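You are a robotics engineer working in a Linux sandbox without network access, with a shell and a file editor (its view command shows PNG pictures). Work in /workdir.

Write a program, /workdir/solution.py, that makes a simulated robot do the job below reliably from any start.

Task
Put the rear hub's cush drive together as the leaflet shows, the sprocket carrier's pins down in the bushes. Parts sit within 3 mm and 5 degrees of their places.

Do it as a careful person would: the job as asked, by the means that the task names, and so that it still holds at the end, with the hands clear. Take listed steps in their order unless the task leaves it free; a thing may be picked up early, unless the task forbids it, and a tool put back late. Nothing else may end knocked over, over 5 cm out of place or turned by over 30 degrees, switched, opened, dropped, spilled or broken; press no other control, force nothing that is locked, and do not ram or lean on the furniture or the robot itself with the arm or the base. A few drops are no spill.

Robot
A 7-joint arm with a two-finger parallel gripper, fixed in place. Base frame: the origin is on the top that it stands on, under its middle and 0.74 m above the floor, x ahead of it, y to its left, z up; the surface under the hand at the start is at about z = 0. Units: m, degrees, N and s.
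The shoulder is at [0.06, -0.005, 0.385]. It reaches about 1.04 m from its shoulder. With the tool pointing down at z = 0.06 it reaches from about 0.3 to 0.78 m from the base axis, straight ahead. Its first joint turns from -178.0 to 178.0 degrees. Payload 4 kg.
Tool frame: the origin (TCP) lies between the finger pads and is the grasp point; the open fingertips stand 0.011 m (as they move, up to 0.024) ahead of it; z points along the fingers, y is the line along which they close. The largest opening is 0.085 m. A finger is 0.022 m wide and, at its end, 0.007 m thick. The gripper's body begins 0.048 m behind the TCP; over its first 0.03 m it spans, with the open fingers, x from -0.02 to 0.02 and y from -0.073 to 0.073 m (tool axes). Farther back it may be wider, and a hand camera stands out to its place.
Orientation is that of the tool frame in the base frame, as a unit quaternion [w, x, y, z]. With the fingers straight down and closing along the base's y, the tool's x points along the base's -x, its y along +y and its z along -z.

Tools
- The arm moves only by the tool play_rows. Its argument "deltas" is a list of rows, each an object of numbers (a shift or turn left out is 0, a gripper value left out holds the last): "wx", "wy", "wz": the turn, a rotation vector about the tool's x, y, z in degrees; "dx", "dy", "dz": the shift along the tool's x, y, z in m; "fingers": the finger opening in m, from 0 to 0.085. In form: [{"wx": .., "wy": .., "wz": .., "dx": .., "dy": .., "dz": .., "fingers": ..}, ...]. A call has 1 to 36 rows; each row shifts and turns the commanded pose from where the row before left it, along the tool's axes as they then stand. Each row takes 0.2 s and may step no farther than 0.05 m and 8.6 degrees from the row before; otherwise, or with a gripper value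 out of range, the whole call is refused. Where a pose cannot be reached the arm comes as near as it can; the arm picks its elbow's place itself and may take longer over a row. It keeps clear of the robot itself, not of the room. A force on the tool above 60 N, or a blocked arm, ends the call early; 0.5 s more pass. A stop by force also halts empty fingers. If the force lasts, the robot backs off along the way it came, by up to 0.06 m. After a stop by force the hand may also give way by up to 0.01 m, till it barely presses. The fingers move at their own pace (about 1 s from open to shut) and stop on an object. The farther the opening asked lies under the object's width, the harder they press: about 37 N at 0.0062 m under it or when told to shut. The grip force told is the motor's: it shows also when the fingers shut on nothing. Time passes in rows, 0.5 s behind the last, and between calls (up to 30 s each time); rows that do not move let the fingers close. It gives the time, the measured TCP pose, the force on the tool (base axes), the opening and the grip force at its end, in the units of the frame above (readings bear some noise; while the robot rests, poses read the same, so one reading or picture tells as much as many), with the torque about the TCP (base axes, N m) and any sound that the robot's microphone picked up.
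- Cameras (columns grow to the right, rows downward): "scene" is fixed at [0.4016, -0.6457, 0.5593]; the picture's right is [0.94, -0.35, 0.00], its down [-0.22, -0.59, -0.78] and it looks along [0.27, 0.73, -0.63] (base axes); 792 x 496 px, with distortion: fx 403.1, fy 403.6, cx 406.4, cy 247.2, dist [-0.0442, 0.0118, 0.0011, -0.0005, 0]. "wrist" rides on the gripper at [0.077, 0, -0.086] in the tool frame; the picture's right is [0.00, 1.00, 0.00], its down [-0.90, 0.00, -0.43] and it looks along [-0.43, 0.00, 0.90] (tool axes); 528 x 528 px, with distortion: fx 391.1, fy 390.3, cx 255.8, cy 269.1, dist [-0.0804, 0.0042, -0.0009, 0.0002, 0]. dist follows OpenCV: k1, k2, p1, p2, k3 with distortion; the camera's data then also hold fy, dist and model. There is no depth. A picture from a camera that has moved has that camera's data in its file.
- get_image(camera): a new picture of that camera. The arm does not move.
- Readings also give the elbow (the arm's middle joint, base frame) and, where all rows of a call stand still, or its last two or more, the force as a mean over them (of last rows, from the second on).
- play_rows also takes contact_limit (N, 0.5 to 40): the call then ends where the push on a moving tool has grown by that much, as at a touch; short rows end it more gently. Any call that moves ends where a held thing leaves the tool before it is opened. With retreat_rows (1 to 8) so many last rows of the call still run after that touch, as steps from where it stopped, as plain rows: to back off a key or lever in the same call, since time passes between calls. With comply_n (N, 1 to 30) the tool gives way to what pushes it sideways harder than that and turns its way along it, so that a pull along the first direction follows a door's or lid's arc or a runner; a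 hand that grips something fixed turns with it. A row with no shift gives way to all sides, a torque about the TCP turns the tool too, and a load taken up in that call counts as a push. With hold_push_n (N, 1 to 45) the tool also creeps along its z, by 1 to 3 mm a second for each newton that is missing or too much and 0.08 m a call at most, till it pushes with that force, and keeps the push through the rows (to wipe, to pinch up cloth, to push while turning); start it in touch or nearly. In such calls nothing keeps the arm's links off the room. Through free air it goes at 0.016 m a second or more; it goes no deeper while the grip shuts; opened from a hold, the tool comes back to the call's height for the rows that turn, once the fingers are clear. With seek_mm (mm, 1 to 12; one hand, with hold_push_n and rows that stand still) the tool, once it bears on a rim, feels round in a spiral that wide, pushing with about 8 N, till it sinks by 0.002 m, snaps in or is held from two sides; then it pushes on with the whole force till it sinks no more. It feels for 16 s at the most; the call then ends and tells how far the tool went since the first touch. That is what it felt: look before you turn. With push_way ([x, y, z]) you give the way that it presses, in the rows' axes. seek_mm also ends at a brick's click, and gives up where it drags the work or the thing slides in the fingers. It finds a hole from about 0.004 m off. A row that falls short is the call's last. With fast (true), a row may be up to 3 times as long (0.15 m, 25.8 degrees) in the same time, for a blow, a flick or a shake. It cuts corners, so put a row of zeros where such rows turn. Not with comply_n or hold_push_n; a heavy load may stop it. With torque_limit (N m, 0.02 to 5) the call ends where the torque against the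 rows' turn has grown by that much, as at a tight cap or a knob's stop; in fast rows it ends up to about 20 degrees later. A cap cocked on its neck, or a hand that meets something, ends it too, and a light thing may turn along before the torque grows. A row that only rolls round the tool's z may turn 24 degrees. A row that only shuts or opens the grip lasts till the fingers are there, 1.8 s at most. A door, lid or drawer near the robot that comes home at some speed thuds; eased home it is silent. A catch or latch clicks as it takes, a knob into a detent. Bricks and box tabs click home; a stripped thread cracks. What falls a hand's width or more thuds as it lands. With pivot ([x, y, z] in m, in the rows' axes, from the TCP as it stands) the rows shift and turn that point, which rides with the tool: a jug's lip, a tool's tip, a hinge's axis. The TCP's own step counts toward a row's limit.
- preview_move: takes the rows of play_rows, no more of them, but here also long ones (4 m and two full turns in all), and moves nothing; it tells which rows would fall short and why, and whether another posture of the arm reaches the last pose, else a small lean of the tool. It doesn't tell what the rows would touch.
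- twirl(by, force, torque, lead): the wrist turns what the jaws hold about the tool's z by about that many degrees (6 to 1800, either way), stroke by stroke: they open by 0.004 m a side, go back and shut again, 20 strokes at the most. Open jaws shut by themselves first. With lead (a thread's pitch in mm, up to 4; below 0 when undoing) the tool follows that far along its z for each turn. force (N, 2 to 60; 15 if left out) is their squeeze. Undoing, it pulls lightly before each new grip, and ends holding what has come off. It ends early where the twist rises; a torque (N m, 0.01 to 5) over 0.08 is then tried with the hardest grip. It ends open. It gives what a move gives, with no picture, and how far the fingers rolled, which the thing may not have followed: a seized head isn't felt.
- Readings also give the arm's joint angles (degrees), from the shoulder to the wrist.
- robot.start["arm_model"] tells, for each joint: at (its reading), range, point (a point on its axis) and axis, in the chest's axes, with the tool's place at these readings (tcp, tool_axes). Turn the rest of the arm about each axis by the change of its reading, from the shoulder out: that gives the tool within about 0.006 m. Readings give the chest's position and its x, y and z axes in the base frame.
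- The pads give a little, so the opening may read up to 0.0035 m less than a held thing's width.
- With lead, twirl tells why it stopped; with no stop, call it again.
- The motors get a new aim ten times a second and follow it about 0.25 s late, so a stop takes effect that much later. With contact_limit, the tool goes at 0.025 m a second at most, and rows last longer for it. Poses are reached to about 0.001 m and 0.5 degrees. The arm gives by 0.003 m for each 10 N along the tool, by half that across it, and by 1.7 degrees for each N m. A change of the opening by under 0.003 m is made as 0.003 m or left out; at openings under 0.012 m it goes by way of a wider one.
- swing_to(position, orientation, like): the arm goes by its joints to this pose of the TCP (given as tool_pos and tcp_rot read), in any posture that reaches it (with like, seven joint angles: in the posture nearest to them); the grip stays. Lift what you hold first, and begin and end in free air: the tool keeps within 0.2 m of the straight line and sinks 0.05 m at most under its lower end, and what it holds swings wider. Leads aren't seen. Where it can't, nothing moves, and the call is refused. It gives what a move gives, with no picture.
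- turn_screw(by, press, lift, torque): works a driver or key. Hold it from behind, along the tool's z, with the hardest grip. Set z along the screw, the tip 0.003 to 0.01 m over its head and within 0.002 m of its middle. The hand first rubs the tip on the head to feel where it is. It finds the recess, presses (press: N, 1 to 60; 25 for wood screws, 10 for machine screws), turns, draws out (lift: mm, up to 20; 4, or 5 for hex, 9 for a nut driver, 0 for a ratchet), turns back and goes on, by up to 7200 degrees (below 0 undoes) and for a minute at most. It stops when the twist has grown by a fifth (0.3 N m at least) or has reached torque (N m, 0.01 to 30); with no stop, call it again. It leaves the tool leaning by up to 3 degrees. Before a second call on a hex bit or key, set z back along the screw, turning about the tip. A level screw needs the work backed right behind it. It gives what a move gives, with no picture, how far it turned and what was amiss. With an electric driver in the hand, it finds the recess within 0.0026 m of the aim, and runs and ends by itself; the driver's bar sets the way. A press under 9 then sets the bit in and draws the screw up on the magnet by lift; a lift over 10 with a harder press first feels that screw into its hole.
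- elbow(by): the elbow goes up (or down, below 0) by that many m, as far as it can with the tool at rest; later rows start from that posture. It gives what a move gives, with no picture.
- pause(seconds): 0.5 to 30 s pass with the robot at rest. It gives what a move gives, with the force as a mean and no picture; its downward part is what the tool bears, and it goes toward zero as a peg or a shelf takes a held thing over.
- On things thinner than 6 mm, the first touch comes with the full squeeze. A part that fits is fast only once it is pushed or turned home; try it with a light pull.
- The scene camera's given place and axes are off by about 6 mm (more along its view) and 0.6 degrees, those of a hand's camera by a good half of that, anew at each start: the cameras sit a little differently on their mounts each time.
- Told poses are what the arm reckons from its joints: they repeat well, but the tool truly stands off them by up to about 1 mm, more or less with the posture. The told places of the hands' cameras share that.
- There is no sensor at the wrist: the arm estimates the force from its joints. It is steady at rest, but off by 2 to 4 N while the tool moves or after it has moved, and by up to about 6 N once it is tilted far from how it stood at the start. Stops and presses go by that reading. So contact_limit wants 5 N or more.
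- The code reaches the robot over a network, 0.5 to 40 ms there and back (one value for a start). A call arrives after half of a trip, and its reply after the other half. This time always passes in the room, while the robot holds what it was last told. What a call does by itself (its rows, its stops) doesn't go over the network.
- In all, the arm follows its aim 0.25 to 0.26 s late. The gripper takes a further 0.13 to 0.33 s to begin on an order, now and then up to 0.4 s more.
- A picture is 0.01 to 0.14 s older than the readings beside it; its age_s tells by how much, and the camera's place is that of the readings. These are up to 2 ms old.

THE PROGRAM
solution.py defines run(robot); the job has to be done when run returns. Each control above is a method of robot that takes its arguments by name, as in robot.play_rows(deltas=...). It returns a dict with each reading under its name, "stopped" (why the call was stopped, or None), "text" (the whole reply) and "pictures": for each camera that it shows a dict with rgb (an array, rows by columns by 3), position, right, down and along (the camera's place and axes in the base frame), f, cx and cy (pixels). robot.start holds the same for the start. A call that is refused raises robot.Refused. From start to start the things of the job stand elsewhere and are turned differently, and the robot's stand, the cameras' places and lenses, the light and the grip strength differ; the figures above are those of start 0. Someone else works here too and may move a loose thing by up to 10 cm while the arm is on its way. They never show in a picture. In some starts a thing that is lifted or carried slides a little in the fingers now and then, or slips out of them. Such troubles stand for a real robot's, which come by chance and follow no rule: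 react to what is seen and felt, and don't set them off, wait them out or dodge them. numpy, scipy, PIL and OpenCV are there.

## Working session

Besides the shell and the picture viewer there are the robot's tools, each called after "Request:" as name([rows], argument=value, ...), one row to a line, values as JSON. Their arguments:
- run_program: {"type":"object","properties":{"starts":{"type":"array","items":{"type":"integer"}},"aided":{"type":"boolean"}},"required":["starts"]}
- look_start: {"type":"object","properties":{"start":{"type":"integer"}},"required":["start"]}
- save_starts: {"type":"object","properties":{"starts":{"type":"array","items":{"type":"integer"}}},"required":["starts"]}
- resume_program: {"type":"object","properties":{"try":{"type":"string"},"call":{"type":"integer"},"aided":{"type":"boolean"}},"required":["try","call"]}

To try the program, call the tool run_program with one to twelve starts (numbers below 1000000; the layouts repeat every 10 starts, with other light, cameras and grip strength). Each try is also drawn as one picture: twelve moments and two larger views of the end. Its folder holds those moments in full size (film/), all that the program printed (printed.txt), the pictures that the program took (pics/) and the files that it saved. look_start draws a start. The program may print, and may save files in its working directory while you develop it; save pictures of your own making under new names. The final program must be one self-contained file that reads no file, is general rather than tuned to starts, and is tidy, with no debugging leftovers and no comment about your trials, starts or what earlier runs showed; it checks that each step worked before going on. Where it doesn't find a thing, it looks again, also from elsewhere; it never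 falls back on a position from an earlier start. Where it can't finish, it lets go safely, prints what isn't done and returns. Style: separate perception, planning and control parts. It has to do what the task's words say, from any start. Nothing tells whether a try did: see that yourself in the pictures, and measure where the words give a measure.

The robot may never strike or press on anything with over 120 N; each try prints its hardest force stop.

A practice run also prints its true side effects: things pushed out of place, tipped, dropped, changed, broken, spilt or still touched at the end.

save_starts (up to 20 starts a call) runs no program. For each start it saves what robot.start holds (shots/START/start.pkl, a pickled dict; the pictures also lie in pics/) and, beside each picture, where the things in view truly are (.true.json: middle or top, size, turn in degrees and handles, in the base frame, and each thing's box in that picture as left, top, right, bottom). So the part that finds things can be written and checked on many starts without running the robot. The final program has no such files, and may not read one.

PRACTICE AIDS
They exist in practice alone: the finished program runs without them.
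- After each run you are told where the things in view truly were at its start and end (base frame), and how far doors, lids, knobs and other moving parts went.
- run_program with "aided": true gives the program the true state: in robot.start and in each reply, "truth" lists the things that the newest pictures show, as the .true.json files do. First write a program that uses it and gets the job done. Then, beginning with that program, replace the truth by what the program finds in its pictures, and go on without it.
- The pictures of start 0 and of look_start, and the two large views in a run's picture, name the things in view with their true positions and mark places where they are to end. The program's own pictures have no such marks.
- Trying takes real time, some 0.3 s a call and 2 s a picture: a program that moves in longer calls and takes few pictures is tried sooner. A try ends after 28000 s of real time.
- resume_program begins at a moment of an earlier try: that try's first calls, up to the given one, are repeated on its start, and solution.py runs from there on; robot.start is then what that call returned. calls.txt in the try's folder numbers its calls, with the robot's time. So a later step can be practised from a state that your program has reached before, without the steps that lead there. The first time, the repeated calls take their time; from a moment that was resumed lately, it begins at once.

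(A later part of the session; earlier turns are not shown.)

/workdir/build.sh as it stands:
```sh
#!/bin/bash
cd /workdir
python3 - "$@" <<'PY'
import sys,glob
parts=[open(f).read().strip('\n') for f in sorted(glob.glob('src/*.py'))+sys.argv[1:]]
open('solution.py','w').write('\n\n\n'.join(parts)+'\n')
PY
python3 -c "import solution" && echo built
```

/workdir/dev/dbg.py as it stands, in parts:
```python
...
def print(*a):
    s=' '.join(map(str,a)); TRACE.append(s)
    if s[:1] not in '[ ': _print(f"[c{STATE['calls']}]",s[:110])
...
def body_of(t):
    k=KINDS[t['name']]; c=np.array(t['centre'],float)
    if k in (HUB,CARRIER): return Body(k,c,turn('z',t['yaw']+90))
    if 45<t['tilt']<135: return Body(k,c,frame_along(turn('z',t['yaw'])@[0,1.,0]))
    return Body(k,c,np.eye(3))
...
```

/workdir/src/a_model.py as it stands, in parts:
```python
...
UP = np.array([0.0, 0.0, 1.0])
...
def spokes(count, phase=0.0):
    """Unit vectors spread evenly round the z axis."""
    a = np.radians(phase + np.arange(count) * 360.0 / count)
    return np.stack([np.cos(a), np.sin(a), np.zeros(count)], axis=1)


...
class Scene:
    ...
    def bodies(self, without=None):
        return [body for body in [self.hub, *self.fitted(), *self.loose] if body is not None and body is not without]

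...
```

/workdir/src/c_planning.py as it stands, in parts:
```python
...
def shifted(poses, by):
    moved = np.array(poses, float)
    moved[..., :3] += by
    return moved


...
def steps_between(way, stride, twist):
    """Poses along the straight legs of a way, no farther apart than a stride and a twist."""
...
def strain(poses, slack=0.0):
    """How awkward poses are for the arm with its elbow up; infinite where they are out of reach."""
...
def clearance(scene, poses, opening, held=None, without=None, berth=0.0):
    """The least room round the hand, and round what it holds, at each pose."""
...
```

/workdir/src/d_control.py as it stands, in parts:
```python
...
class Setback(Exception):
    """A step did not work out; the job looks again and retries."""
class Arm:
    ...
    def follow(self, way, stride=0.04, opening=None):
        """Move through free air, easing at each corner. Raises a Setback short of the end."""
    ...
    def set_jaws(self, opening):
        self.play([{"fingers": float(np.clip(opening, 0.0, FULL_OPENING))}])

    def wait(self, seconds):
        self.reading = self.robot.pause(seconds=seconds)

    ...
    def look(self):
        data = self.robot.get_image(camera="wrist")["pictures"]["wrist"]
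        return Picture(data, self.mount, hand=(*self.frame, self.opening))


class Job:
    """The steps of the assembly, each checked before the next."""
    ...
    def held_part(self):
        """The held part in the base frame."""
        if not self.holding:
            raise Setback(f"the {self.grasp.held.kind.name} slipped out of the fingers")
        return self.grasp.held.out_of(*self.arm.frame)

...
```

View /workdir/runs/013_start303/film.png

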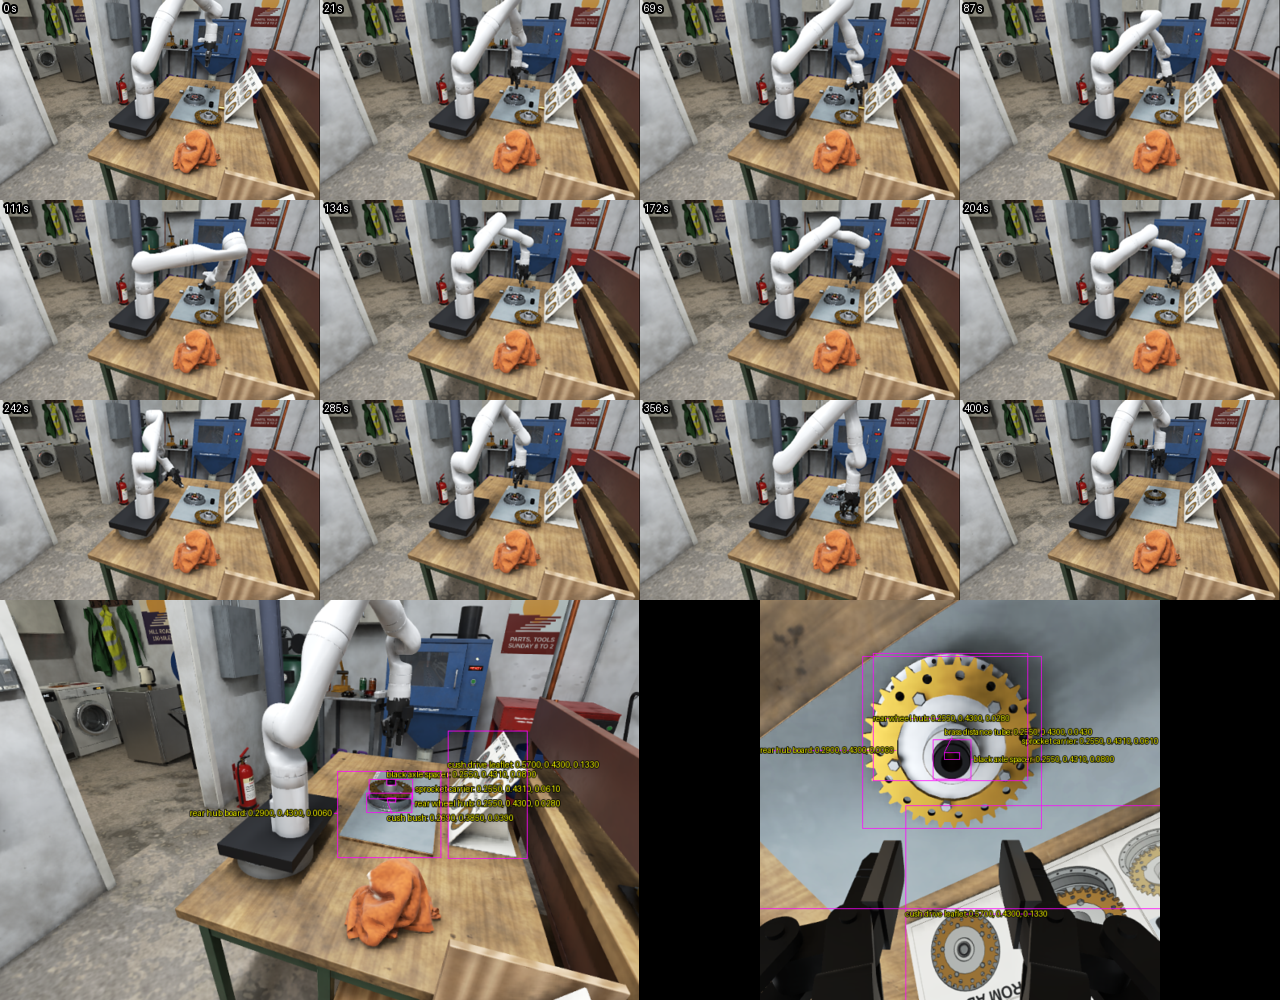

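```bash
cd /workdir && cp solution.py /tmp/sol_013.py && mkdir -p backup && cp -r src backup/src_013 && ./build.sh && cp solution.py backup/clean_013.py && for s in 303 301 309; do echo == $s; cut -c1-170 runs/013_start$s/trace.txt | grep -v "^      observe [0-9]* \[[0-9, ]*\] \[\] $" | grep -v "search $"; done | head -220
```

```text
built
== 303
[0s c0] find_bench
[13s c10] calibrate_camera
      observe 6 [] ['cush '] FALSE ['tube[451.0, 376.0, 19.0]t0.0']
      observe 6 [] ['cush '] FALSE ['tube[449.8, 377.8, 24.1]t74.3']
      observe 6 [] ['cush '] 
      observe 6 [] ['cush '] 
      observe 6 [] ['cush '] 
      observe 6 [] ['cush '] 
      observe 6 [] ['cush '] 
       elbow tcp [0.274, 0.4329, 0.1359] F [1.5, 1.1, 0.5] w 0.0853 E 0.687 J [54, 44, -14, 98, 16, 40, 103] 
      observe 8 [] [] FALSE ['bush[307.7, 713.8, 24.2]t13.0']
[57s c26] pick tube[453.5, 376.4, 13.0]t90.0 shift
      observe 8 [] [] FALSE ['bush[307.7, 713.8, 24.2]t13.0']
       play_rows tcp [0.4522, 0.3762, 0.033] F [-0.6, 1.3, -0.3] w 0.0418 E 0.6149 J [52, 57, 3, 98, 31, 19, 100] 
[77s c34] set_down
       play_rows tcp [0.3574, 0.5546, 0.0449] F [0.7, 2.4, 0.8] w 0.0257 E 0.57 J [68, 64, -1, 72, 26, 41, 92] stopped in row 6: the force on the tool changed by as much 
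[89s c41] pick tube[360.1, 554.0, 25.1]t89.8 stand
      observe 8 [] [] FALSE ['bush[307.7, 713.8, 24.2]t13.0']
       play_rows tcp [0.3505, 0.5538, 0.0418] F [0.4, 1.3, 0.0] w 0.0425 E 0.5369 J [90, 68, 19, 79, 38, 35, 64] 
[105s c49] set_down
       play_rows tcp [0.2888, 0.5991, 0.0401] F [1.2, -0.4, 1.7] w 0.0257 E 0.4308 J [22, 84, -48, 84, -17, 17, 107] stopped in row 6: the force on the tool changed by as
[118s c56] pick tube[280.6, 613.1, 31.0]t0.0 fit
       elbow tcp [0.288, 0.5989, 0.0999] F [0.6, 0.3, 0.8] w 0.0363 E 0.5691 J [44, 64, -6, 88, -80, 45, 143] 
      observe 7 [] ['cush '] 
       play_rows tcp [0.2802, 0.6127, 0.0574] F [-0.4, 1.2, 1.0] w 0.0418 E 0.5189 J [83, 71, 34, 57, -37, 62, 69] 
[134s c65] insert 0
       play_rows tcp [0.2562, 0.4278, 0.0697] F [-0.7, 3.7, 1.1] w 0.0257 E 0.6417 J [82, 52, 27, 104, -42, 34, 91] 
[146s c72] confirm {0}
[146s c73] pick bush[190.4, 602.9, 27.0]t0.0 fit
      observe 6 [0] ['cush '] 
       play_rows tcp [0.191, 0.6028, 0.0523] F [-0.1, 1.0, 0.0] w 0.0459 E 0.544 J [92, 67, 32, 68, -37, 55, 65] 
[158s c81] insert 1
       play_rows tcp [0.303, 0.4291, 0.0689] F [1.5, 0.8, -0.8] w 0.0301 E 0.6279 J [78, 54, 29, 98, -39, 38, 92] 
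[169s c88] confirm {0, 1}
[169s c89] pick bush[365.3, 639.3, 27.0]t0.0 fit
      observe 5 [0, 1] ['cush '] 
       play_rows tcp [0.3659, 0.6371, 0.0512] F [1.4, 0.8, 1.3] w 0.0459 E 0.4881 J [70, 75, 29, 44, -40, 64, 75] 
       play_rows tcp [0.3676, 0.6366, 0.0517] F [1.9, 1.1, 0.9] w 0.0459 E 0.489 J [70, 75, 29, 44, -40, 64, 75] 
[182s c98] insert 2
       play_rows tcp [0.2709, 0.472, 0.0692] F [2.0, 1.7, 0.0] w 0.0301 E 0.6337 J [76, 53, 23, 98, -46, 36, 96] 
[193s c105] confirm {0, 1, 2}
[195s c109] pick bush[376.8, 691.6, 27.0]t0.0 fit
      observe 4 [0, 1, 2] ['cush '] 
       play_rows tcp [0.3763, 0.6846, 0.0529] F [-0.7, -0.2, 0.0] w 0.0459 E 0.4849 J [73, 76, 34, 47, -50, 54, 50] 
[208s c117] insert 3
       play_rows tcp [0.2208, 0.4513, 0.071] F [1.1, -0.4, -0.5] w 0.0301 E 0.6599 J [70, 49, 12, 110, -61, 25, 115] 
[221s c124] confirm {0, 1, 2, 3}
[223s c128] pick bush[122.6, 549.1, 15.0]t90.0 stand
      observe 4 [0, 1, 2, 3] [] FALSE ['bush[302.4, 748.7, 15.0]t90.0']
       play_rows tcp [0.1096, 0.5492, 0.0317] F [-0.9, 1.9, -0.4] w 0.0465 E 0.537 J [105, 69, 1, 78, 46, 55, 41] 
[242s c136] set_down
       play_rows tcp [0.2356, 0.6075, 0.0409] F [0.1, 0.3, 0.8] w 0.0301 E 0.3739 J [38, 92, -49, 44, 2, 70, 110] stopped in row 6: the force on the tool changed by as mu
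[256s c143] pick bush[219.8, 612.8, 27.0]t0.0 fit
       elbow tcp [0.2357, 0.6078, 0.101] F [1.0, 1.0, -0.5] w 0.0397 E 0.474 J [48, 78, -11, 49, -40, 77, 125] 
       play_rows tcp [0.2194, 0.6126, 0.0509] F [-0.5, 1.8, 0.6] w 0.0456 E 0.5501 J [82, 67, 15, 62, -17, 53, 100] 
[271s c152] insert 4
       play_rows tcp [0.2178, 0.4023, 0.0686] F [0.9, 4.0, -1.1] w 0.0301 E 0.6662 J [76, 48, 10, 110, -18, 24, 112] 
[284s c159] confirm {0, 1, 2, 3, 4}
[285s c163] pick bush[302.2, 751.9, 15.0]t90.0 stand
       play_rows tcp [0.3085, 0.7384, 0.0285] F [0.5, 0.1, 1.7] w 0.0459 E 0.3198 J [32, 100, -72, 75, -46, -24, 132] 
[301s c171] set_down
       elbow tcp [0.3081, 0.7376, 0.0783] F [0.6, 0.1, 1.1] w 0.0295 E 0.5059 J [47, 74, -30, 79, 30, -12, 14] 
       play_rows tcp [0.2278, 0.5978, 0.0442] F [-0.2, 0.3, 0.3] w 0.0295 E 0.4709 J [80, 79, -27, 51, 61, 79, 42] stopped in row 6: the force on the tool changed by as m
[320s c179] pick bush[239.2, 593.1, 27.0]t0.0 fit
       play_rows tcp [0.2383, 0.5933, 0.0523] F [0.6, 0.3, 0.8] w 0.0459 E 0.5121 J [55, 73, -44, 65, 50, 61, 64] 
[333s c187] insert 5
       elbow tcp [0.2387, 0.5933, 0.1025] F [-0.3, 0.9, -0.6] w 0.0301 E 0.5901 J [67, 61, -13, 65, 14, 55, 83] 
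       play_rows tcp [0.2686, 0.386, 0.0689] F [0.4, 0.9, 1.3] w 0.0301 E 0.6642 J [56, 49, -9, 108, 18, 25, 87] 
[347s c195] confirm {0, 1, 2, 3, 4, 5}
[347s c196] pick carrier[377.2, 189.1, 37.3]t0.4 fit
       play_rows tcp [0.3766, 0.1902, 0.0693] F [0.2, 0.5, 0.4] w 0.066 E 0.6842 J [27, 45, -6, 122, 17, 14, 94] 
[360s c204] insert 6
       play_rows tcp [0.2554, 0.4311, 0.0943] F [0.3, 1.2, 2.5] w 0.0496 E 0.6681 J [58, 48, -12, 101, 17, 32, 83] 
[374s c211] confirm {6}
[374s c212] pick spacer[387.4, 422.1, 30.0]t0.0 fit
       play_rows tcp [0.3863, 0.4237, 0.0571] F [0.4, 1.3, 0.9] w 0.0471 E 0.6171 J [46, 57, -10, 88, 14, 37, 87] 
[386s c220] insert 7
       play_rows tcp [0.2547, 0.4315, 0.111] F [-0.6, 0.0, -0.4] w 0.0307 E 0.679 J [59, 46, -10, 101, 14, 35, 72] 
[397s c227] confirm {6, 7}
[397s c228] withdraw
The cush drive is together.
== 301
[0s c0] find_bench
[13s c10] calibrate_camera
      observe 5 [] ['cush ', 'brass'] 
      observe 7 [] ['cush '] 
      observe 7 [] ['cush '] 
      observe 7 [] ['cush '] 
      observe 7 [] ['cush '] 
      observe 7 [] ['cush '] 
      observe 7 [] ['cush '] 
       elbow tcp [0.2783, 0.4301, 0.1346] F [0.8, -1.3, 1.9] w 0.0852 E 0.685 J [53, 45, -16, 98, 18, 40, 102] 
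      observe 7 [] ['cush '] 
      observe 7 [] ['cush '] 
[70s c32] pick tube[401.7, 596.3, 31.0]t0.0 fit
       play_rows tcp [0.4024, 0.5969, 0.058] F [0.1, 0.9, 1.0] w 0.0424 E 0.504 J [60, 74, -1, 42, 1, 64, 30] 
[86s c40] insert 0
       play_rows tcp [0.2549, 0.4303, 0.07] F [-1.7, -1.7, 4.5] w 0.026 E 0.658 J [64, 50, -1, 103, 1, 26, 23] 
[97s c47] confirm {0}
[97s c48] pick bush[174.6, 567.8, 27.0]t0.0 fit
       play_rows tcp [0.1758, 0.5659, 0.051] F [-0.7, -0.6, 1.3] w 0.046 E 0.5939 J [79, 60, 0, 78, 0, 42, 12] 
Looking again: the cush bush is not between the fingers.
[107s c55] recover
[111s c59] pick bush[225.1, 635.6, 27.0]t0.0 fit
       play_rows tcp [0.2241, 0.6352, 0.0508] F [0.0, -2.0, 2.5] w 0.046 E 0.5319 J [74, 70, -3, 54, 3, 57, 28] 
[124s c67] insert 1
       play_rows tcp [0.3011, 0.4309, 0.068] F [-1.8, -2.7, 0.9] w 0.0296 E 0.644 J [59, 52, -4, 96, 6, 33, 38] 
[136s c74] confirm {0, 1}
[136s c75] pick bush[366.0, 638.8, 27.0]t0.0 fit
       play_rows tcp [0.3654, 0.6377, 0.0518] F [0.8, -1.0, 2.9] w 0.046 E 0.5099 J [59, 73, -8, 46, 3, 55, 42] 
[148s c83] insert 2
       play_rows tcp [0.2695, 0.4732, 0.07] F [-1.3, -0.6, 1.2] w 0.03 E 0.647 J [58, 52, -7, 98, 2, 24, 40] 
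[159s c90] confirm {0, 1, 2}
[159s c91] pick bush[173.2, 659.3, 27.0]t0.0 fit
       play_rows tcp [0.1735, 0.6588, 0.051] F [0.0, -0.1, 2.8] w 0.0456 E 0.5201 J [80, 71, -2, 49, 2, 60, 24] 
[172s c99] insert 3
       play_rows tcp [0.1963, 0.5504, 0.0996] F [0.1, -0.6, 0.7] w 0.0 E 0.63 J [74, 54, -4, 80, 3, 45, 26] stopped in row 6: the held thing left the tool; the commanded 
Looking again: the arm stopped short (stopped in row 6: the held thing left the tool; the commanded pose is now the measured one).
[174s c101] recover
[179s c106] pick bush[187.3, 593.8, 27.0]t0.0 fit
       play_rows tcp [0.1871, 0.5924, 0.0511] F [0.1, 0.1, 2.3] w 0.0464 E 0.5739 J [76, 63, -4, 70, 4, 47, 24] 
       play_rows tcp [0.1871, 0.593, 0.1014] F [-1.0, -2.3, 0.0] w 0.0 E 0.604 J [76, 59, -4, 70, 4, 52, 24] stopped in row 9: the held thing left the tool; the commanded
Looking again: the arm stopped short (stopped in row 9: the held thing left the tool; the commanded pose is now the measured one).
[193s c114] recover
[198s c119] pick bush[190.7, 594.0, 27.0]t0.0 fit
       play_rows tcp [0.1907, 0.5935, 0.0527] F [1.0, -1.5, 3.3] w 0.046 E 0.5741 J [75, 63, -5, 69, 6, 47, 24] 
[212s c127] insert 3
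       play_rows tcp [0.2166, 0.4585, 0.0684] F [0.3, -2.8, 1.2] w 0.0296 E 0.648 J [69, 51, -4, 98, 7, 31, 27] 
[222s c134] confirm {0, 1, 2, 3}
[222s c135] pick bush[212.4, 704.8, 27.0]t0.0 fit
       play_rows tcp [0.2118, 0.7017, 0.0518] F [1.9, -2.1, 2.2] w 0.046 E 0.5051 J [74, 74, -7, 45, 3, 55, 28] 
[234s c143] insert 4
       play_rows tcp [0.217, 0.4, 0.0699] F [1.1, -2.5, 0.9] w 0.03 E 0.675 J [59, 47, -8, 116, 4, 12, 36] 
[247s c150] confirm {0, 1, 2, 3, 4}
[247s c151] pick bush[466.6, 703.4, 15.0]t90.0 stand
       play_rows tcp [0.4508, 0.7033, 0.032] F [2.4, -1.9, -0.6] w 0.046 E 0.3171 J [90, 98, 81, 30, -42, 55, -80] 
[263s c159] set_down
       elbow tcp [0.4511, 0.7026, 0.0821] F [1.1, -2.2, -0.5] w 0.03 E 0.429 J [83, 84, 27, 35, 23, 52, -97] 
       play_rows tcp [0.2074, 0.5845, 0.0406] F [-0.1, -3.7, 1.8] w 0.03 E 0.3949 J [88, 89, -29, 34, 68, 97, 43] stopped in row 6: the force on the tool changed by as mu
[286s c168] pick bush[224.3, 576.2, 27.0]t0.0 fit
       play_rows tcp [0.2259, 0.5763, 0.0519] F [0.5, -2.4, -0.3] w 0.046 E 0.5099 J [52, 73, -50, 70, 56, 61, 43] 
[299s c176] insert 5
       elbow tcp [0.2261, 0.5763, 0.1027] F [-0.3, -2.1, -1.2] w 0.0296 E 0.6041 J [66, 59, -15, 71, 16, 52, 66] 
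       play_rows tcp [0.2514, 0.4656, 0.1228] F [-0.2, -0.6, -0.7] w 0.0 E 0.6689 J [57, 48, -16, 94, 18, 40, 68] stopped in row 10: the held thing left the tool; the com
Looking again: the arm stopped short (stopped in row 10: the held thing left the tool; the commanded pose is now the measured one).
[303s c179] recover
[309s c184] pick bush[232.2, 572.5, 27.0]t0.0 fit
       play_rows tcp [0.2311, 0.5709, 0.0512] F [0.4, -2.1, 1.3] w 0.0464 E 0.5752 J [66, 63, -15, 72, 19, 47, 64] 
[323s c192] insert 5
       play_rows tcp [0.2692, 0.3854, 0.0689] F [0.7, -0.2, 1.2] w 0.03 E 0.6621 J [53, 49, -12, 108, 24, 25, 66] 
[335s c199] confirm {0, 1, 2, 3, 4, 5}
[335s c200] pick carrier[315.5, 210.9, 37.3]t0.5 fit
       play_rows tcp [0.3145, 0.2102, 0.0706] F [-0.7, -3.0, 1.1] w 0.066 E 0.6909 J [36, 43, -4, 129, 26, 8, 72] 
[347s c208] insert 6
       play_rows tcp [0.2543, 0.4311, 0.0948] F [1.1, -0.6, -4.1] w 0.05 E 0.6668 J [57, 48, -14, 101, 20, 33, 63] stopped in row 9: the force on the tool changed by as m
[360s c215] confirm {6}
[360s c216] pick spacer[337.9, 578.8, 30.0]t0.0 fit
       play_rows tcp [0.3363, 0.5785, 0.0568] F [-1.0, -1.3, 0.7] w 0.0468 E 0.5429 J [57, 68, -17, 59, 20, 55, 75] 
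[372s c224] insert 7
       play_rows tcp [0.2544, 0.4315, 0.1094] F [-0.6, -0.9, 0.2] w 0.0308 E 0.6731 J [55, 47, -16, 100, 20, 36, 66] 
[383s c231] confirm {6, 7}
[383s c232] withdraw
The cush drive is together.
== 309
[0s c0] find_bench
[16s c10] calibrate_camera
       elbow tcp [0.2582, 0.4766, 0.1687] F [-3.0, 0.7, 2.3] w 0.0852 E 0.687 J [58, 44, -16, 90, 16, 48, 25] 
      observe 1 [] ['brass', 'black', 'cush '] 
      observe 4 [] ['black', 'cush '] 
      observe 5 [] ['cush '] 
      observe 6 [] ['cush '] 
      observe 6 [] ['cush '] 
      observe 6 [] ['cush '] 
      observe 6 [] ['cush '] 
      observe 7 [] ['cush '] 
      observe 7 [] ['cush '] 
[73s c32] pick tube[422.0, 539.5, 31.0]t0.0 fit
       play_rows tcp [0.422, 0.5387, 0.0583] F [-2.5, -0.2, -0.9] w 0.0425 E 0.539 J [50, 69, -15, 56, 17, 57, 40] 
[89s c40] insert 0
       play_rows tcp [0.2554, 0.4794, 0.0702] F [-2.5, -0.7, 3.1] w 0.0259 E 0.6331 J [60, 54, -13, 92, 17, 36, 24] 
[100s c47] confirm {0}
[100s c48] pick bush[166.3, 609.7, 27.0]t0.0 fit
Looking again: the cush bush is not as it was seen.
[102s c51] recover
[105s c54] pick bush[172.7, 675.9, 27.0]t0.0 fit
       play_rows tcp [0.1734, 0.6754, 0.0509] F [-1.7, -0.7, 1.2] w 0.0461 E 0.4969 J [76, 75, -13, 42, 14, 64, 19] 
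       play_rows tcp [0.1736, 0.6745, 0.0519] F [-2.0, -1.5, 1.0] w 0.0461 E 0.499 J [76, 74, -13, 43, 14, 64, 19] 
[119s c63] insert 1
       play_rows tcp [0.3024, 0.4794, 0.0689] F [-2.5, 0.1, 1.2] w 0.03 E 0.6199 J [55, 56, -14, 86, 18, 40, 28] 
[131s c70] confirm {0, 1}
[131s c71] pick bush[314.7, 690.8, 27.0]t0.0 fit
       play_rows tcp [0.3122, 0.6853, 0.0512] F [-1.9, 1.2, 0.4] w 0.0456 E 0.4941 J [67, 75, -8, 41, 8, 56, 2] 
[144s c79] insert 2
       play_rows tcp [0.2688, 0.5209, 0.082] F [-1.8, -0.6, 2.8] w 0.03 E 0.6389 J [63, 53, -7, 90, 8, 30, 1] stopped in row 5: the force on the tool changed by as much a
       play_rows tcp [0.2684, 0.5211, 0.0686] F [-1.6, -1.0, 2.3] w 0.03 E 0.6289 J [64, 55, -6, 90, 8, 30, 0] stopped in row 8: it sank and bears again, or is held from 
[157s c87] confirm {0, 1, 2}
[159s c91] pick bush[150.4, 722.6, 27.0]t0.0 fit
       play_rows tcp [0.1494, 0.719, 0.0514] F [-2.6, 0.8, 0.3] w 0.0461 E 0.503 J [82, 74, -5, 44, 7, 54, -12] 
[172s c99] insert 3
       play_rows tcp [0.2158, 0.5054, 0.0818] F [-1.7, 1.7, -0.7] w 0.03 E 0.655 J [72, 50, -2, 98, 6, 25, -19] stopped in row 5: the force on the tool changed by as much
       play_rows tcp [0.2156, 0.5041, 0.0686] F [-1.8, 1.0, 13.1] w 0.03 E 0.6469 J [72, 52, -2, 98, 6, 23, -19] 
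[203s c109] confirm {0, 1, 2, 3}
[203s c110] pick bush[318.3, 764.8, 27.3]t0.3 fit
       play_rows tcp [0.312, 0.7544, 0.0505] F [-0.6, 0.3, 1.5] w 0.0456 E 0.492 J [76, 75, 5, 45, 6, 38, -26] 
       play_rows tcp [0.3119, 0.7548, 0.0511] F [-0.6, 0.4, 1.5] w 0.0456 E 0.492 J [76, 75, 5, 45, 6, 38, -26] 
[216s c119] insert 4
       play_rows tcp [0.2052, 0.4521, 0.0716] F [-0.8, 2.6, 1.2] w 0.03 E 0.624 J [106, 55, 31, 106, -6, 22, -82] 
[232s c130] confirm {0, 1, 2, 3, 4}
[232s c131] pick bush[243.4, 806.6, 15.0]t90.0 stand
       play_rows tcp [0.243, 0.7928, 0.0278] F [-3.9, -1.2, 0.7] w 0.0456 E 0.463 J [88, 79, 28, 73, 39, -33, -54] 
[248s c139] set_down
       play_rows tcp [0.2085, 0.6255, 0.0418] F [0.0, 0.2, 4.5] w 0.0295 E 0.505 J [89, 74, -10, 61, 55, 62, 55] stopped in row 6: the force on the tool changed by as muc
[266s c146] pick bush[221.0, 625.2, 27.0]t0.0 fit
       play_rows tcp [0.2204, 0.6251, 0.0511] F [-0.3, -0.7, 1.2] w 0.0456 E 0.5191 J [63, 72, -31, 57, 35, 59, 86] 
[279s c154] insert 5
       play_rows tcp [0.2688, 0.4356, 0.0681] F [-1.4, 1.0, 1.1] w 0.0295 E 0.6319 J [49, 54, -25, 99, 37, 36, 70] 
[291s c161] confirm {0, 1, 2, 3, 4, 5}
[291s c162] pick carrier[289.5, 281.1, 37.4]t0.4 fit
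       play_rows tcp [0.2884, 0.2802, 0.0694] F [-2.7, 0.5, 1.4] w 0.0655 E 0.681 J [41, 46, -14, 123, 41, 16, 59] 
```

```bash
cd /workdir && for s in runs/013_start30{4,5,7}; do echo == $s; grep -B4 -A8 "Looking again: the arm stopped" $s/trace.txt | cut -c1-150 | grep -v "search $\|observe"; done; grep -h "it sank\|felt\|seek" runs/013*/trace.txt | cut -c1-330; grep -h SOUND runs/01*/trace.txt | head
```

```text
== runs/013_start304
[284s c171] pick carrier[291.9, 168.4, 37.5]t0.4 fit
       play_rows tcp [0.2916, 0.168, 0.0692] F [-0.3, -0.1, -0.1] w 0.0663 E 0.6931 J [35, 43, -1, 137, 122, 0, -13] 
       play_rows tcp [0.2915, 0.168, 0.1144] F [0.2, -0.1, -1.6] w 0.0396 E 0.7301 J [50, 35, 20, 137, 128, -15, -18] stopped in row 6: the held thing
Looking again: the arm stopped short (stopped in row 6: the held thing left the tool; the commanded pose is now the measured one).
[296s c179] recover
[302s c184] pick carrier[292.6, 169.5, 37.3]t0.3 fit
       play_rows tcp [0.2914, 0.1697, 0.0712] F [1.3, -0.4, -1.8] w 0.0663 E 0.6928 J [45, 43, 12, 137, 96, -8, -17] 
[315s c192] insert 6
== runs/013_start305
       play_rows tcp [0.2363, 0.6997, 0.0514] F [-1.7, 0.7, -0.4] w 0.0459 E 0.5 J [76, 74, 7, 43, -13, 57, 37] 
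[220s c125] insert 4
       play_rows tcp [0.2201, 0.6277, 0.1228] F [-3.7, 0.1, 2.1] w 0.0 E 0.6119 J [76, 57, 6, 68, -13, 48, 43] stopped in row 9: the held thing left t
Looking again: the arm stopped short (stopped in row 9: the held thing left the tool; the commanded pose is now the measured one).
[222s c127] recover
[228s c132] pick bush[229.4, 674.0, 27.0]t0.0 fit
       play_rows tcp [0.2301, 0.6736, 0.0507] F [0.8, -0.7, 0.8] w 0.0465 E 0.488 J [78, 76, 9, 38, -9, 66, 33] 
[242s c140] insert 4
--
[315s c181] pick carrier[240.1, 232.6, 37.9]t0.7 fit
       play_rows tcp [0.2399, 0.2318, 0.0699] F [-1.7, -1.8, 0.1] w 0.066 E 0.6931 J [59, 43, 8, 136, 116, -5, -18] 
       play_rows tcp [0.2402, 0.2324, 0.1072] F [-1.0, 0.2, 0.1] w 0.012 E 0.718 J [71, 37, 25, 136, 125, -17, -26] stopped in row 5: the held thing l
Looking again: the arm stopped short (stopped in row 5: the held thing left the tool; the commanded pose is now the measured one).
[327s c189] recover
[333s c194] pick carrier[241.0, 233.2, 37.6]t0.4 fit
       play_rows tcp [0.2409, 0.2331, 0.0697] F [-2.6, 0.0, 1.9] w 0.066 E 0.6911 J [61, 43, 12, 136, 96, -8, -13] 
[346s c202] insert 6
== runs/013_start307
       play_rows tcp [0.2532, 0.7938, 0.0285] F [-0.3, -0.6, -0.8] w 0.0464 E 0.4649 J [60, 79, -23, 70, 7, -16, 24] 
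[209s c122] set_down
       play_rows tcp [0.1336, 0.654, 0.0901] F [0.1, -0.7, -2.6] w 0.0 E 0.5011 J [88, 74, -16, 41, 37, 78, 57] stopped in row 24: the held thing left
Looking again: the arm stopped short (stopped in row 24: the held thing left the tool; the commanded pose is now the measured one).
[214s c124] recover
[220s c129] pick bush[143.8, 673.6, 27.0]t0.0 fit
       play_rows tcp [0.1451, 0.6727, 0.0503] F [0.8, 0.4, -1.1] w 0.0461 E 0.4951 J [74, 75, -26, 45, 28, 64, 70] 
[234s c137] insert 5
       play_rows tcp [0.2684, 0.5211, 0.0686] F [-1.6, -1.0, 2.3] w 0.03 E 0.6289 J [64, 55, -6, 90, 8, 30, 0] stopped in row 8: it sank and bears again, or is held from two sides; the commanded pose is now the measured one
```

```bash
cd /workdir && cat > dev/inject.py <<'E'
# ---------------- fault injection (development only) ----------------
RNG=None; DROPPED=set()
_line_up=Job.line_up
def line_up(self,index):
    global RNG
    if RNG is None: RNG=np.random.default_rng(int(abs(self.arm.robot.start['tool_pos'][0]*1e4+self.arm.robot.start['tool_pos'][1]*1e7+self.arm.mount[0]*1e9)))
    if index not in DROPPED and RNG.random()<DROP_CHANCE[index]:
        DROPPED.add(index); kind=self.grasp.held.kind
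        for _ in range(50):
            off=np.append(spokes(1,RNG.uniform(0,360))[0,:2]*RNG.choice([RNG.uniform(0.002,0.012),RNG.uniform(0.012,0.08),RNG.uniform(0.012,0.08)]),RNG.uniform(0,.025))
            goal=shifted(self.arm.aim,off); up=shifted(self.arm.aim,off*[0,0,1])
            if clearance(self.scene,steps_between([up,goal],.005,5),self.grasp.width+.02,self.grasp.held).min()>0.006 and np.isfinite(strain(goal,1)): break
        self.arm.follow([up,goal],stride=.02)
        print('DROP',index,kind.name,np.round(off*1e3).tolist(),'from hub',np.round((self.held_part.pos-self.scene.hub.pos)*1e3).tolist())
        self.arm.set_jaws(self.grasp.width+.012); self.arm.wait(.5)
        self.arm.follow([shifted(self.arm.aim,.03*UP)],stride=.02); self.arm.set_jaws(0.0)
        self.arm.look()
        T=[body_of(t) for t in STATE['truth'] if t['name']==kind.name]
        print('   landed',[(np.round((np.array(t['centre'])-self.scene.hub.pos*[1,1,0])*1e3).tolist(),t['tilt']) for t in STATE['truth'] if t['name']==kind.name and not any(np.linalg.norm(b.pos-t['centre'])<.005 for b in self.scene.bodies())])
        raise Setback('injected drop')
    return _line_up(self,index)
Job.line_up=line_up
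DROP_CHANCE=[1,1,.3,1,.3,1,1,1]
E
./build.sh dev/dbg.py dev/inject.py
```

```text
built
```

Request:
run_program(starts=[406,400,407], aided=true)

```text
start 406: the program ran to its end; ended at 978 s after 640 calls; force stops 0; side effects: none; picture: runs/014_start406/film.png
truly, at the start (base frame, m): brass distance tube middle [0.379, 0.323, 0.031], turned -134.0 degrees; cush bush middle [0.165, 0.521, 0.027], turned -126.0 degrees; cush bush middle [0.124, 0.654, 0.015], turned 89.0 degrees; cush bush middle [0.228, 0.642, 0.027], turned -9.0 degrees; cush bush middle [0.325, 0.607, 0.027], turned 107.0 degrees; cush bush middle [0.316, 0.522, 0.027], turned 106.0 degrees; sprocket carrier middle [0.29, 0.18, 0.037], turned -90.0 degrees; black axle spacer middle [0.416, 0.389, 0.03], turned 141.0 degrees; rear wheel hub middle [0.255, 0.38, 0.028], turned -90.0 degrees; rear hub board middle [0.29, 0.38, 0.006], turned -90.0 degrees; cush drive leaflet middle [0.564, 0.389, 0.133], turned -89.0 degrees
truly, at the end (base frame, m): brass distance tube middle [0.255, 0.38, 0.043], turned -163.0 degrees; cush bush middle [0.27, 0.425, 0.039], turned -128.0 degrees; cush bush middle [0.223, 0.546, 0.027], turned -162.0 degrees; cush bush middle [0.216, 0.355, 0.053], turned -14.0 degrees; cush bush middle [0.217, 0.408, 0.039], turned 130.0 degrees; cush bush middle [0.302, 0.38, 0.039], turned -64.0 degrees; sprocket carrier middle [0.29, 0.18, 0.037], turned -90.0 degrees; black axle spacer middle [0.416, 0.389, 0.03], turned 141.0 degrees; rear wheel hub middle [0.255, 0.38, 0.028], turned -90.0 degrees; rear hub board middle [0.29, 0.38, 0.006], turned -90.0 degrees; cush drive leaflet middle [0.564, 0.389, 0.133], turned -89.0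 degrees
[c34] DROP 0 brass distance tube [15.0, 34.0, 22.0] from hub [15.0, 34.0, 69.0]
[c39] Looking again: injected drop.
[c86] DROP 1 cush bush [5.0, -4.0, 12.0] from hub [52.0, -4.0, 54.0]
[c91] Looking again: injected drop.
[c158] DROP 3 cush bush [10.0, -2.0, 21.0] from hub [-28.0, 26.0, 64.0]
[c163] Looking again: injected drop.
[c212] DROP 4 cush bush [5.0, -8.0, 9.0] from hub [-33.0, -36.0, 52.0]
[c217] Looking again: injected drop.
[c229] Looking again: the cush bush is not between the fingers.
[c237] Looking again: the cush bush is not as it was seen.
[c247] Looking again: the hand met something on its way to the cush bush.
[c284] Looking again: the arm stopped short (out of reach).
[c640] Not done. Still to fit: cush bush, cush bush, sprocket carrier, black axle spacer.
[c640] real 1001 cpu 129 pictures 120

start 400: the program ran to its end; ended at 580 s after 372 calls; force stops 0; side effects: none; picture: runs/014_start400/film.png
truly, at the start (base frame, m): brass distance tube middle [0.349, 0.428, 0.031], turned -15.0 degrees; cush bush middle [0.292, 0.606, 0.027], turned -107.0 degrees; cush bush middle [0.12, 0.656, 0.027], turned 82.0 degrees; cush bush middle [0.238, 0.651, 0.027], turned 81.0 degrees; cush bush middle [0.148, 0.516, 0.027], turned 43.0 degrees; cush bush middle [0.354, 0.597, 0.027], turned -16.0 degrees; sprocket carrier middle [0.287, 0.148, 0.037], turned -171.0 degrees; black axle spacer middle [0.336, 0.476, 0.03], turned -90.0 degrees; rear wheel hub middle [0.205, 0.38, 0.028], turned -90.0 degrees; rear hub board middle [0.24, 0.38, 0.006], turned -90.0 degrees; cush drive leaflet middle [0.513, 0.372, 0.133], turned -91.0 degrees
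truly, at the end (base frame, m): brass distance tube middle [0.231, 0.547, 0.025], turned -9.0 degrees; cush bush middle [0.292, 0.606, 0.027], turned -107.0 degrees; cush bush middle [0.12, 0.656, 0.027], turned 82.0 degrees; cush bush middle [0.238, 0.651, 0.027], turned 81.0 degrees; cush bush middle [0.148, 0.516, 0.027], turned 43.0 degrees; cush bush middle [0.354, 0.597, 0.027], turned -16.0 degrees; sprocket carrier middle [0.287, 0.148, 0.037], turned -171.0 degrees; black axle spacer middle [0.336, 0.476, 0.03], turned -90.0 degrees; rear wheel hub middle [0.205, 0.38, 0.028], turned -90.0 degrees; rear hub board middle [0.24, 0.38, 0.006], turned -90.0 degrees; cush drive leaflet middle [0.513, 0.372, 0.133], turned -91.0 degrees
[c37] DROP 0 brass distance tube [3.0, 6.0, 13.0] from hub [3.0, 6.0, 60.0]
[c42] Looking again: injected drop.
[c115] Looking again: the arm stopped short (stopped in row 9: the held thing left the tool; the commanded pose is no
[c207] Looking again: the arm stopped short (stopped in row 4: the held thing left the tool; the commanded pose is no
[c250] Looking again: the arm stopped short (stopped in row 8: the held thing left the tool; the commanded pose is no
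[c308] Looking again: the arm stopped short (stopped in row 6: the held thing left the tool; the commanded pose is no
[c336] Looking again: the arm stopped short (stopped in row 6: the held thing left the tool; the commanded pose is no
[c372] Not done. Still to fit: brass distance tube, cush bush, cush bush, cush bush, cush bush, cush bush, sprocket c
[c372] real 648 cpu 94 pictures 79

start 407: the program ran to its end; ended at 548 s after 335 calls; force stops 0; side effects: none; picture: runs/014_start407/film.png
truly, at the start (base frame, m): brass distance tube middle [0.311, 0.344, 0.031], turned 32.0 degrees; cush bush middle [0.189, 0.709, 0.027], turned 78.0 degrees; cush bush middle [0.088, 0.695, 0.027], turned 150.0 degrees; cush bush middle [0.158, 0.602, 0.027], turned -178.0 degrees; cush bush middle [0.254, 0.809, 0.015], turned -3.0 degrees; cush bush middle [0.265, 0.69, 0.027], turned -90.0 degrees; sprocket carrier middle [0.19, 0.28, 0.037], turned -90.0 degrees; black axle spacer middle [0.316, 0.452, 0.03], turned -80.0 degrees; cush drive leaflet middle [0.459, 0.507, 0.133], turned -91.0 degrees; rear hub board middle [0.19, 0.48, 0.006], turned -90.0 degrees; rear wheel hub middle [0.155, 0.48, 0.028], turned -90.0 degrees
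truly, at the end (base frame, m): brass distance tube middle [0.155, 0.48, 0.043], turned -170.0 degrees; sprocket carrier middle [0.156, 0.48, 0.061], turned -90.0 degrees; black axle spacer middle [0.157, 0.47, 0.104], turned -83.0 degrees; rear wheel hub middle [0.155, 0.48, 0.028], turned -90.0 degrees; rear hub board middle [0.19, 0.48, 0.006], turned -90.0 degrees; cush drive leaflet middle [0.459, 0.507, 0.133], turned -91.0 degrees
[c43] DROP 0 brass distance tube [-30.0, 26.0, 12.0] from hub [-29.0, 27.0, 59.0]
[c48] Looking again: injected drop.
[c100] DROP 1 cush bush [4.0, -25.0, 15.0] from hub [50.0, -25.0, 58.0]
[c105] Looking again: injected drop.
[c137] DROP 2 cush bush [-22.0, 59.0, 15.0] from hub [-7.0, 104.0, 58.0]
[c142] Looking again: injected drop.
[c174] DROP 3 cush bush [0.0, 11.0, 23.0] from hub [-38.0, 38.0, 65.0]
[c179] Looking again: injected drop.
[c245] DROP 5 cush bush [-2.0, -11.0, 20.0] from hub [13.0, -55.0, 62.0]
[c250] Looking again: injected drop.
[c282] DROP 6 sprocket carrier [-2.0, -18.0, 23.0] from hub [-2.0, -18.0, 85.0]
[c287] Looking again: injected drop.
[c319] DROP 7 black axle spacer [1.0, -11.0, 6.0] from hub [2.0, -12.0, 94.0]
[c324] Looking again: injected drop.
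[c335] The cush drive is together.
[c335] real 630 cpu 84 pictures 76
```

```bash
cd /workdir && cut -c1-200 runs/014_start406/trace.txt | grep -v "search $" | sed -n '8,150p' | uniq | sed 's/ E 0.*\] / /; s/stopped in row/STOP/' 
```

```text
      observe 8 [] [] 
[29s c22] pick tube[380.7, 321.7, 31.0]t0.0 fit
       elbow tcp [0.2737, 0.3797, 0.1321] F [-0.7, 1.6, 0.6] w 0.0853 
      observe 8 [] [] 
       play_rows tcp [0.3798, 0.3235, 0.0583] F [-0.7, -1.3, 1.8] w 0.0415 
[68s c31] insert 0
DROP 0 brass distance tube [15.0, 34.0, 22.0] from hub [15.0, 34.0, 69.0]
   landed [([75.0, 113.0, 25.0], 90)]
Looking again: injected drop.
[79s c39] recover
      observe 8 [] [] 
[85s c44] pick tube[332.1, 493.8, 25.0]t90.0 stand
      observe 8 [] [] 
       play_rows tcp [0.3432, 0.487, 0.0414] F [-3.8, 1.7, 1.3] w 0.0415 
[112s c52] set_down
       play_rows tcp [0.1864, 0.592, 0.0456] F [1.2, 1.4, 0.1] w 0.0255 STOP 6: the force on the tool changed by as much a
[125s c59] pick tube[203.3, 586.2, 31.0]t0.0 fit
      observe 8 [] [] 
       play_rows tcp [0.2037, 0.5868, 0.0582] F [-1.0, 0.1, 0.8] w 0.0423 
[138s c67] insert 0
       play_rows tcp [0.2559, 0.38, 0.0699] F [0.3, 2.0, 0.1] w 0.0261 
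[150s c74] confirm {0}
[150s c75] pick bush[316.2, 528.8, 27.0]t0.0 fit
      observe 7 [0] [] 
       play_rows tcp [0.317, 0.5284, 0.0507] F [-1.5, 2.1, 0.9] w 0.0461 
[163s c83] insert 1
DROP 1 cush bush [5.0, -4.0, 12.0] from hub [52.0, -4.0, 54.0]
   landed [([44.0, 1.0, 54.0], 63)]
Looking again: injected drop.
[174s c91] recover
      observe 6 [0] ['cush '] 
      observe 7 [0] [] FALSE ['bush[300.9, 381.0, 54.1]t67.1']
[188s c99] pick bush[300.9, 381.0, 54.1]t67.1 stand
      observe 7 [0] [] FALSE ['bush[301.7, 379.9, 53.0]t63.7']
       play_rows tcp [0.2966, 0.3821, 0.0739] F [-1.3, 1.7, 0.1] w 0.0464 
[208s c107] set_down
       play_rows tcp [0.3058, 0.5302, 0.0387] F [0.4, -0.2, 1.3] w 0.0299 STOP 6: the force on the tool changed by as much a
[226s c115] pick bush[323.2, 524.2, 27.0]t0.0 fit
      observe 7 [0] [] 
       play_rows tcp [0.3235, 0.5241, 0.0506] F [-1.1, -0.3, 2.0] w 0.0464 
[239s c123] insert 1
       play_rows tcp [0.3035, 0.3791, 0.069] F [0.3, 0.7, 2.2] w 0.0299 
[249s c130] confirm {0, 1}
[249s c131] pick bush[166.4, 522.5, 27.0]t0.0 fit
      observe 6 [0, 1] [] 
       play_rows tcp [0.1662, 0.5207, 0.0512] F [-1.8, 1.7, 3.1] w 0.0461 
[262s c139] insert 2
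       play_rows tcp [0.2707, 0.4246, 0.0688] F [0.4, 0.2, 0.9] w 0.0296 
[273s c146] confirm {0, 1, 2}
[273s c147] pick bush[326.6, 607.4, 27.0]t0.0 fit
      observe 5 [0, 1, 2] [] 
       play_rows tcp [0.3259, 0.6063, 0.0509] F [-0.2, 1.8, 0.9] w 0.0461 
[285s c155] insert 3
DROP 3 cush bush [10.0, -2.0, 21.0] from hub [-28.0, 26.0, 64.0]
   landed [([-43.0, 28.0, 53.0], 45)]
Looking again: injected drop.
[297s c163] recover
      observe 6 [0, 1, 2] [] FALSE ['bush[214.0, 408.4, 53.9]t45.4', 'bush[189.5, 414.2, 60.6]t80.5']
[303s c168] pick bush[214.0, 408.4, 53.9]t45.4 stand
      observe 5 [0, 1, 2] [] FALSE ['bush[214.2, 408.4, 53.4]t46.5']
       play_rows tcp [0.2102, 0.4094, 0.0751] F [-0.7, 1.3, 0.6] w 0.0461 
       play_rows tcp [0.2126, 0.4089, 0.0754] F [-0.7, 0.3, 1.2] w 0.0461 
[318s c177] set_down
       play_rows tcp [0.2359, 0.5257, 0.0454] F [-1.8, -0.7, -0.6] w 0.0299 STOP 6: the force on the tool changed by as much a
[328s c184] pick bush[222.9, 525.7, 27.0]t0.0 fit
       elbow tcp [0.2358, 0.5257, 0.1055] F [-1.2, 1.4, 0.8] w 0.04 
      observe 5 [0, 1, 2] [] 
       play_rows tcp [0.2229, 0.5255, 0.0505] F [-1.3, 0.7, 1.4] w 0.0461 
[342s c193] insert 3
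       play_rows tcp [0.2177, 0.4078, 0.0688] F [1.0, -0.4, 2.2] w 0.0299 
[353s c200] confirm {0, 1, 2, 3}
[353s c201] pick bush[229.9, 642.6, 27.0]t0.0 fit
      observe 4 [0, 1, 2, 3] [] 
       play_rows tcp [0.2292, 0.6421, 0.0509] F [-0.6, 0.3, 1.1] w 0.0461 
[366s c209] insert 4
DROP 4 cush bush [5.0, -8.0, 9.0] from hub [-33.0, -36.0, 52.0]
   landed [([-41.0, -23.0, 52.0], 43)]
Looking again: injected drop.
[379s c217] recover
      observe 4 [0, 1, 2, 3] [] FALSE ['bush[202.9, 377.3, 48.3]t66.7']
[385s c222] pick bush[202.9, 377.3, 48.3]t66.7 shift
      observe 4 [0, 1, 2, 3] [] FALSE ['bush[202.9, 377.3, 48.3]t66.7']
       play_rows tcp [0.1928, 0.3777, 0.0735] F [0.7, -0.7, 0.4] w 0.0461 
Looking again: the cush bush is not between the fingers.
[408s c229] recover
       elbow tcp [0.1785, 0.3816, 0.1001] F [0.2, -0.3, 1.0] w 0.0461 
      observe 4 [0, 1, 2, 3] [] FALSE ['bush[217.3, 367.1, 44.4]t17.6']
[413s c233] pick bush[217.3, 367.1, 44.4]t17.6 fit
       elbow tcp [0.1956, 0.3637, 0.1703] F [-0.6, 1.6, 0.2] w 0.0853 
      observe 3 [0, 1, 2, 3] ['cush '] 
Looking again: the cush bush is not as it was seen.
[424s c237] recover
       elbow tcp [0.2147, 0.3644, 0.1303] F [0.6, 0.3, 1.6] w 0.0461 
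      observe 4 [0, 1, 2, 3] [] FALSE ['bush[216.1, 355.6, 50.2]t42.9']
[430s c241] pick bush[216.1, 355.6, 50.2]t42.9 stand
      observe 4 [0, 1, 2, 3] [] FALSE ['bush[216.4, 355.3, 51.5]t43.4']
       play_rows tcp [0.2177, 0.3523, 0.0766] F [-0.1, 0.5, 1.3] w 0.0461 STOP 14: the force on the tool changed by as much 
Looking again: the hand met something on its way to the cush bush.
[446s c247] recover
       elbow tcp [0.2188, 0.3484, 0.1063] F [-0.3, 3.6, 0.4] w 0.0461 
      observe 4 [0, 1, 2, 3] [] FALSE ['bush[216.5, 355.8, 51.0]t42.8']
[450s c251] pick bush[124.6, 654.1, 15.0]t90.0 stand
       elbow tcp [0.2253, 0.3245, 0.1707] F [-0.5, 0.7, 0.7] w 0.0853 
      preview: would fall short: row 3, 4, 5, 6, 7 (row 3: joint 7 at its end (1 is at the shoulder); short by 0.072 m and 17.0 degrees; another 
      preview: would fall short: row 3, 4, 5, 6, 7 (row 3: joint 7 at its end (1 is at the shoulder); short by 0.075 m and 16.0 degrees; another 
      preview: would fall short: row 3, 4, 5, 6, 7 (row 3: joint 6, 7 at its end (1 is at the shoulder); short by 0.072 m and 17.0 degrees; anoth
      preview: would fall short: row 3, 4, 5, 6, 7, 8 (row 3: joint 7 at its end (1 is at the shoulder); short by 0.072 m and 17.0 degrees; anoth
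      preview: would fall short: row 3, 4, 5, 6, 7 (row 3: joint 7 at its end (1 is at the shoulder); short by 0.073 m and 17.0 degrees; another 
      observe 4 [0, 1, 2, 3] [] FALSE ['bush[216.5, 355.8, 51.0]t42.8']
       play_rows tcp [0.1385, 0.6529, 0.0342] F [-2.4, 0.8, 2.6] w 0.0461 
       play_rows tcp [0.136, 0.6535, 0.0338] F [-1.9, 1.1, 2.2] w 0.0461 
[468s c266] set_down
       elbow tcp [0.1364, 0.6533, 0.084] F [-1.6, 1.9, 1.7] w 0.0296 
       play_rows tcp [0.2036, 0.5859, 0.0391] F [0.9, 0.4, 1.8] w 0.0296 STOP 6: the force on the tool changed by as much a
[483s c274] pick bush[223.9, 585.9, 27.0]t0.0 fit
      observe 4 [0, 1, 2, 3] [] FALSE ['bush[216.5, 355.8, 51.0]t42.8']
       play_rows tcp [0.2231, 0.5857, 0.0511] F [-2.0, 1.2, 1.9] w 0.0461 
[496s c282] insert 4
Looking again: the arm stopped short (out of reach).
[502s c284] recover
[502s c284]  set_down
       elbow tcp [0.2167, 0.3581, 0.1022] F [-1.6, 7.4, 14.0] w 0.0299 
       play_rows tcp [0.2245, 0.519, 0.0516] F [-1.1, 1.6, 1.6] w 0.0299 STOP 6: the force on the tool changed by as much a
       elbow tcp [0.2243, 0.5193, 0.1113] F [-0.3, -0.4, 1.9] w 0.04 
      observe 3 [0, 1, 2, 3] ['cush '] 
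       elbow tcp [0.2229, 0.3336, 0.171] F [0.6, 1.2, 1.8] w 0.0853 
      preview: would fall short: row 2, 3, 4, 5 (row 2: joint 6, 7 at its end (1 is at the shoulder); short by 0.001 m and 4.0 degrees; another p
      preview: would fall short: row 2, 3, 4, 5 (row 2: joint 6, 7 at its end (1 is at the shoulder); short by 0.004 m and 11.0 degrees; another 
      preview: would fall short: row 2, 3, 4 (row 2: joint 6, 7 at its end (1 is at the shoulder); short by 0.006 m and 14.0 degrees; another pos
      preview: would fall short: row 2, 3, 4, 5 (row 2: joint 6, 7 at its end (1 is at the shoulder); short by 0.002 m and 7.0 degrees; another p
      preview: would fall short: row 2, 3, 4 (row 2: joint 6, 7 at its end (1 is at the shoulder); short by 0.004 m and 9.0 degrees; another post
      preview: would fall short: row 2, 3, 4, 5, 6 (row 2: joint 6, 7 at its end (1 is at the shoulder); short by 0.002 m and 6.0 degrees; anothe
      preview: would fall short: row 2, 3, 4 (row 2: joint 6, 7 at its end (1 is at the shoulder); short by 0.003 m and 6.0 degrees; another post
      preview: would fall short: row 2, 3, 4, 5, 6 (row 2: joint 6, 7 at its end (1 is at the shoulder); short by 0.001 m and 4.0 degrees; anothe
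       elbow tcp [0.2229, 0.3336, 0.1709] F [0.6, 1.3, 1.7] w 0.0853 
      preview: would fall short: row 2, 3, 4, 5 (row 2: joint 6, 7 at its end (1 is at the shoulder); short by 0.001 m and 4.0 degrees; another p
      preview: would fall short: row 2, 3, 4, 5 (row 2: joint 6, 7 at its end (1 is at the shoulder); short by 0.004 m and 11.0 degrees; another 
      preview: would fall short: row 2, 3, 4 (row 2: joint 6, 7 at its end (1 is at the shoulder); short by 0.006 m and 14.0 degrees; another pos
      preview: would fall short: row 2, 3, 4, 5 (row 2: joint 6, 7 at its end (1 is at the shoulder); short by 0.002 m and 7.0 degrees; another p
      preview: would fall short: row 2, 3, 4 (row 2: joint 6, 7 at its end (1 is at the shoulder); short by 0.004 m and 9.0 degrees; another post
      preview: would fall short: row 2, 3, 4, 5, 6 (row 2: joint 6, 7 at its end (1 is at the shoulder); short by 0.002 m and 6.0 degrees; anothe
      preview: would fall short: row 2, 3, 4 (row 2: joint 6, 7 at its end (1 is at the shoulder); short by 0.003 m and 6.0 degrees; another post
```

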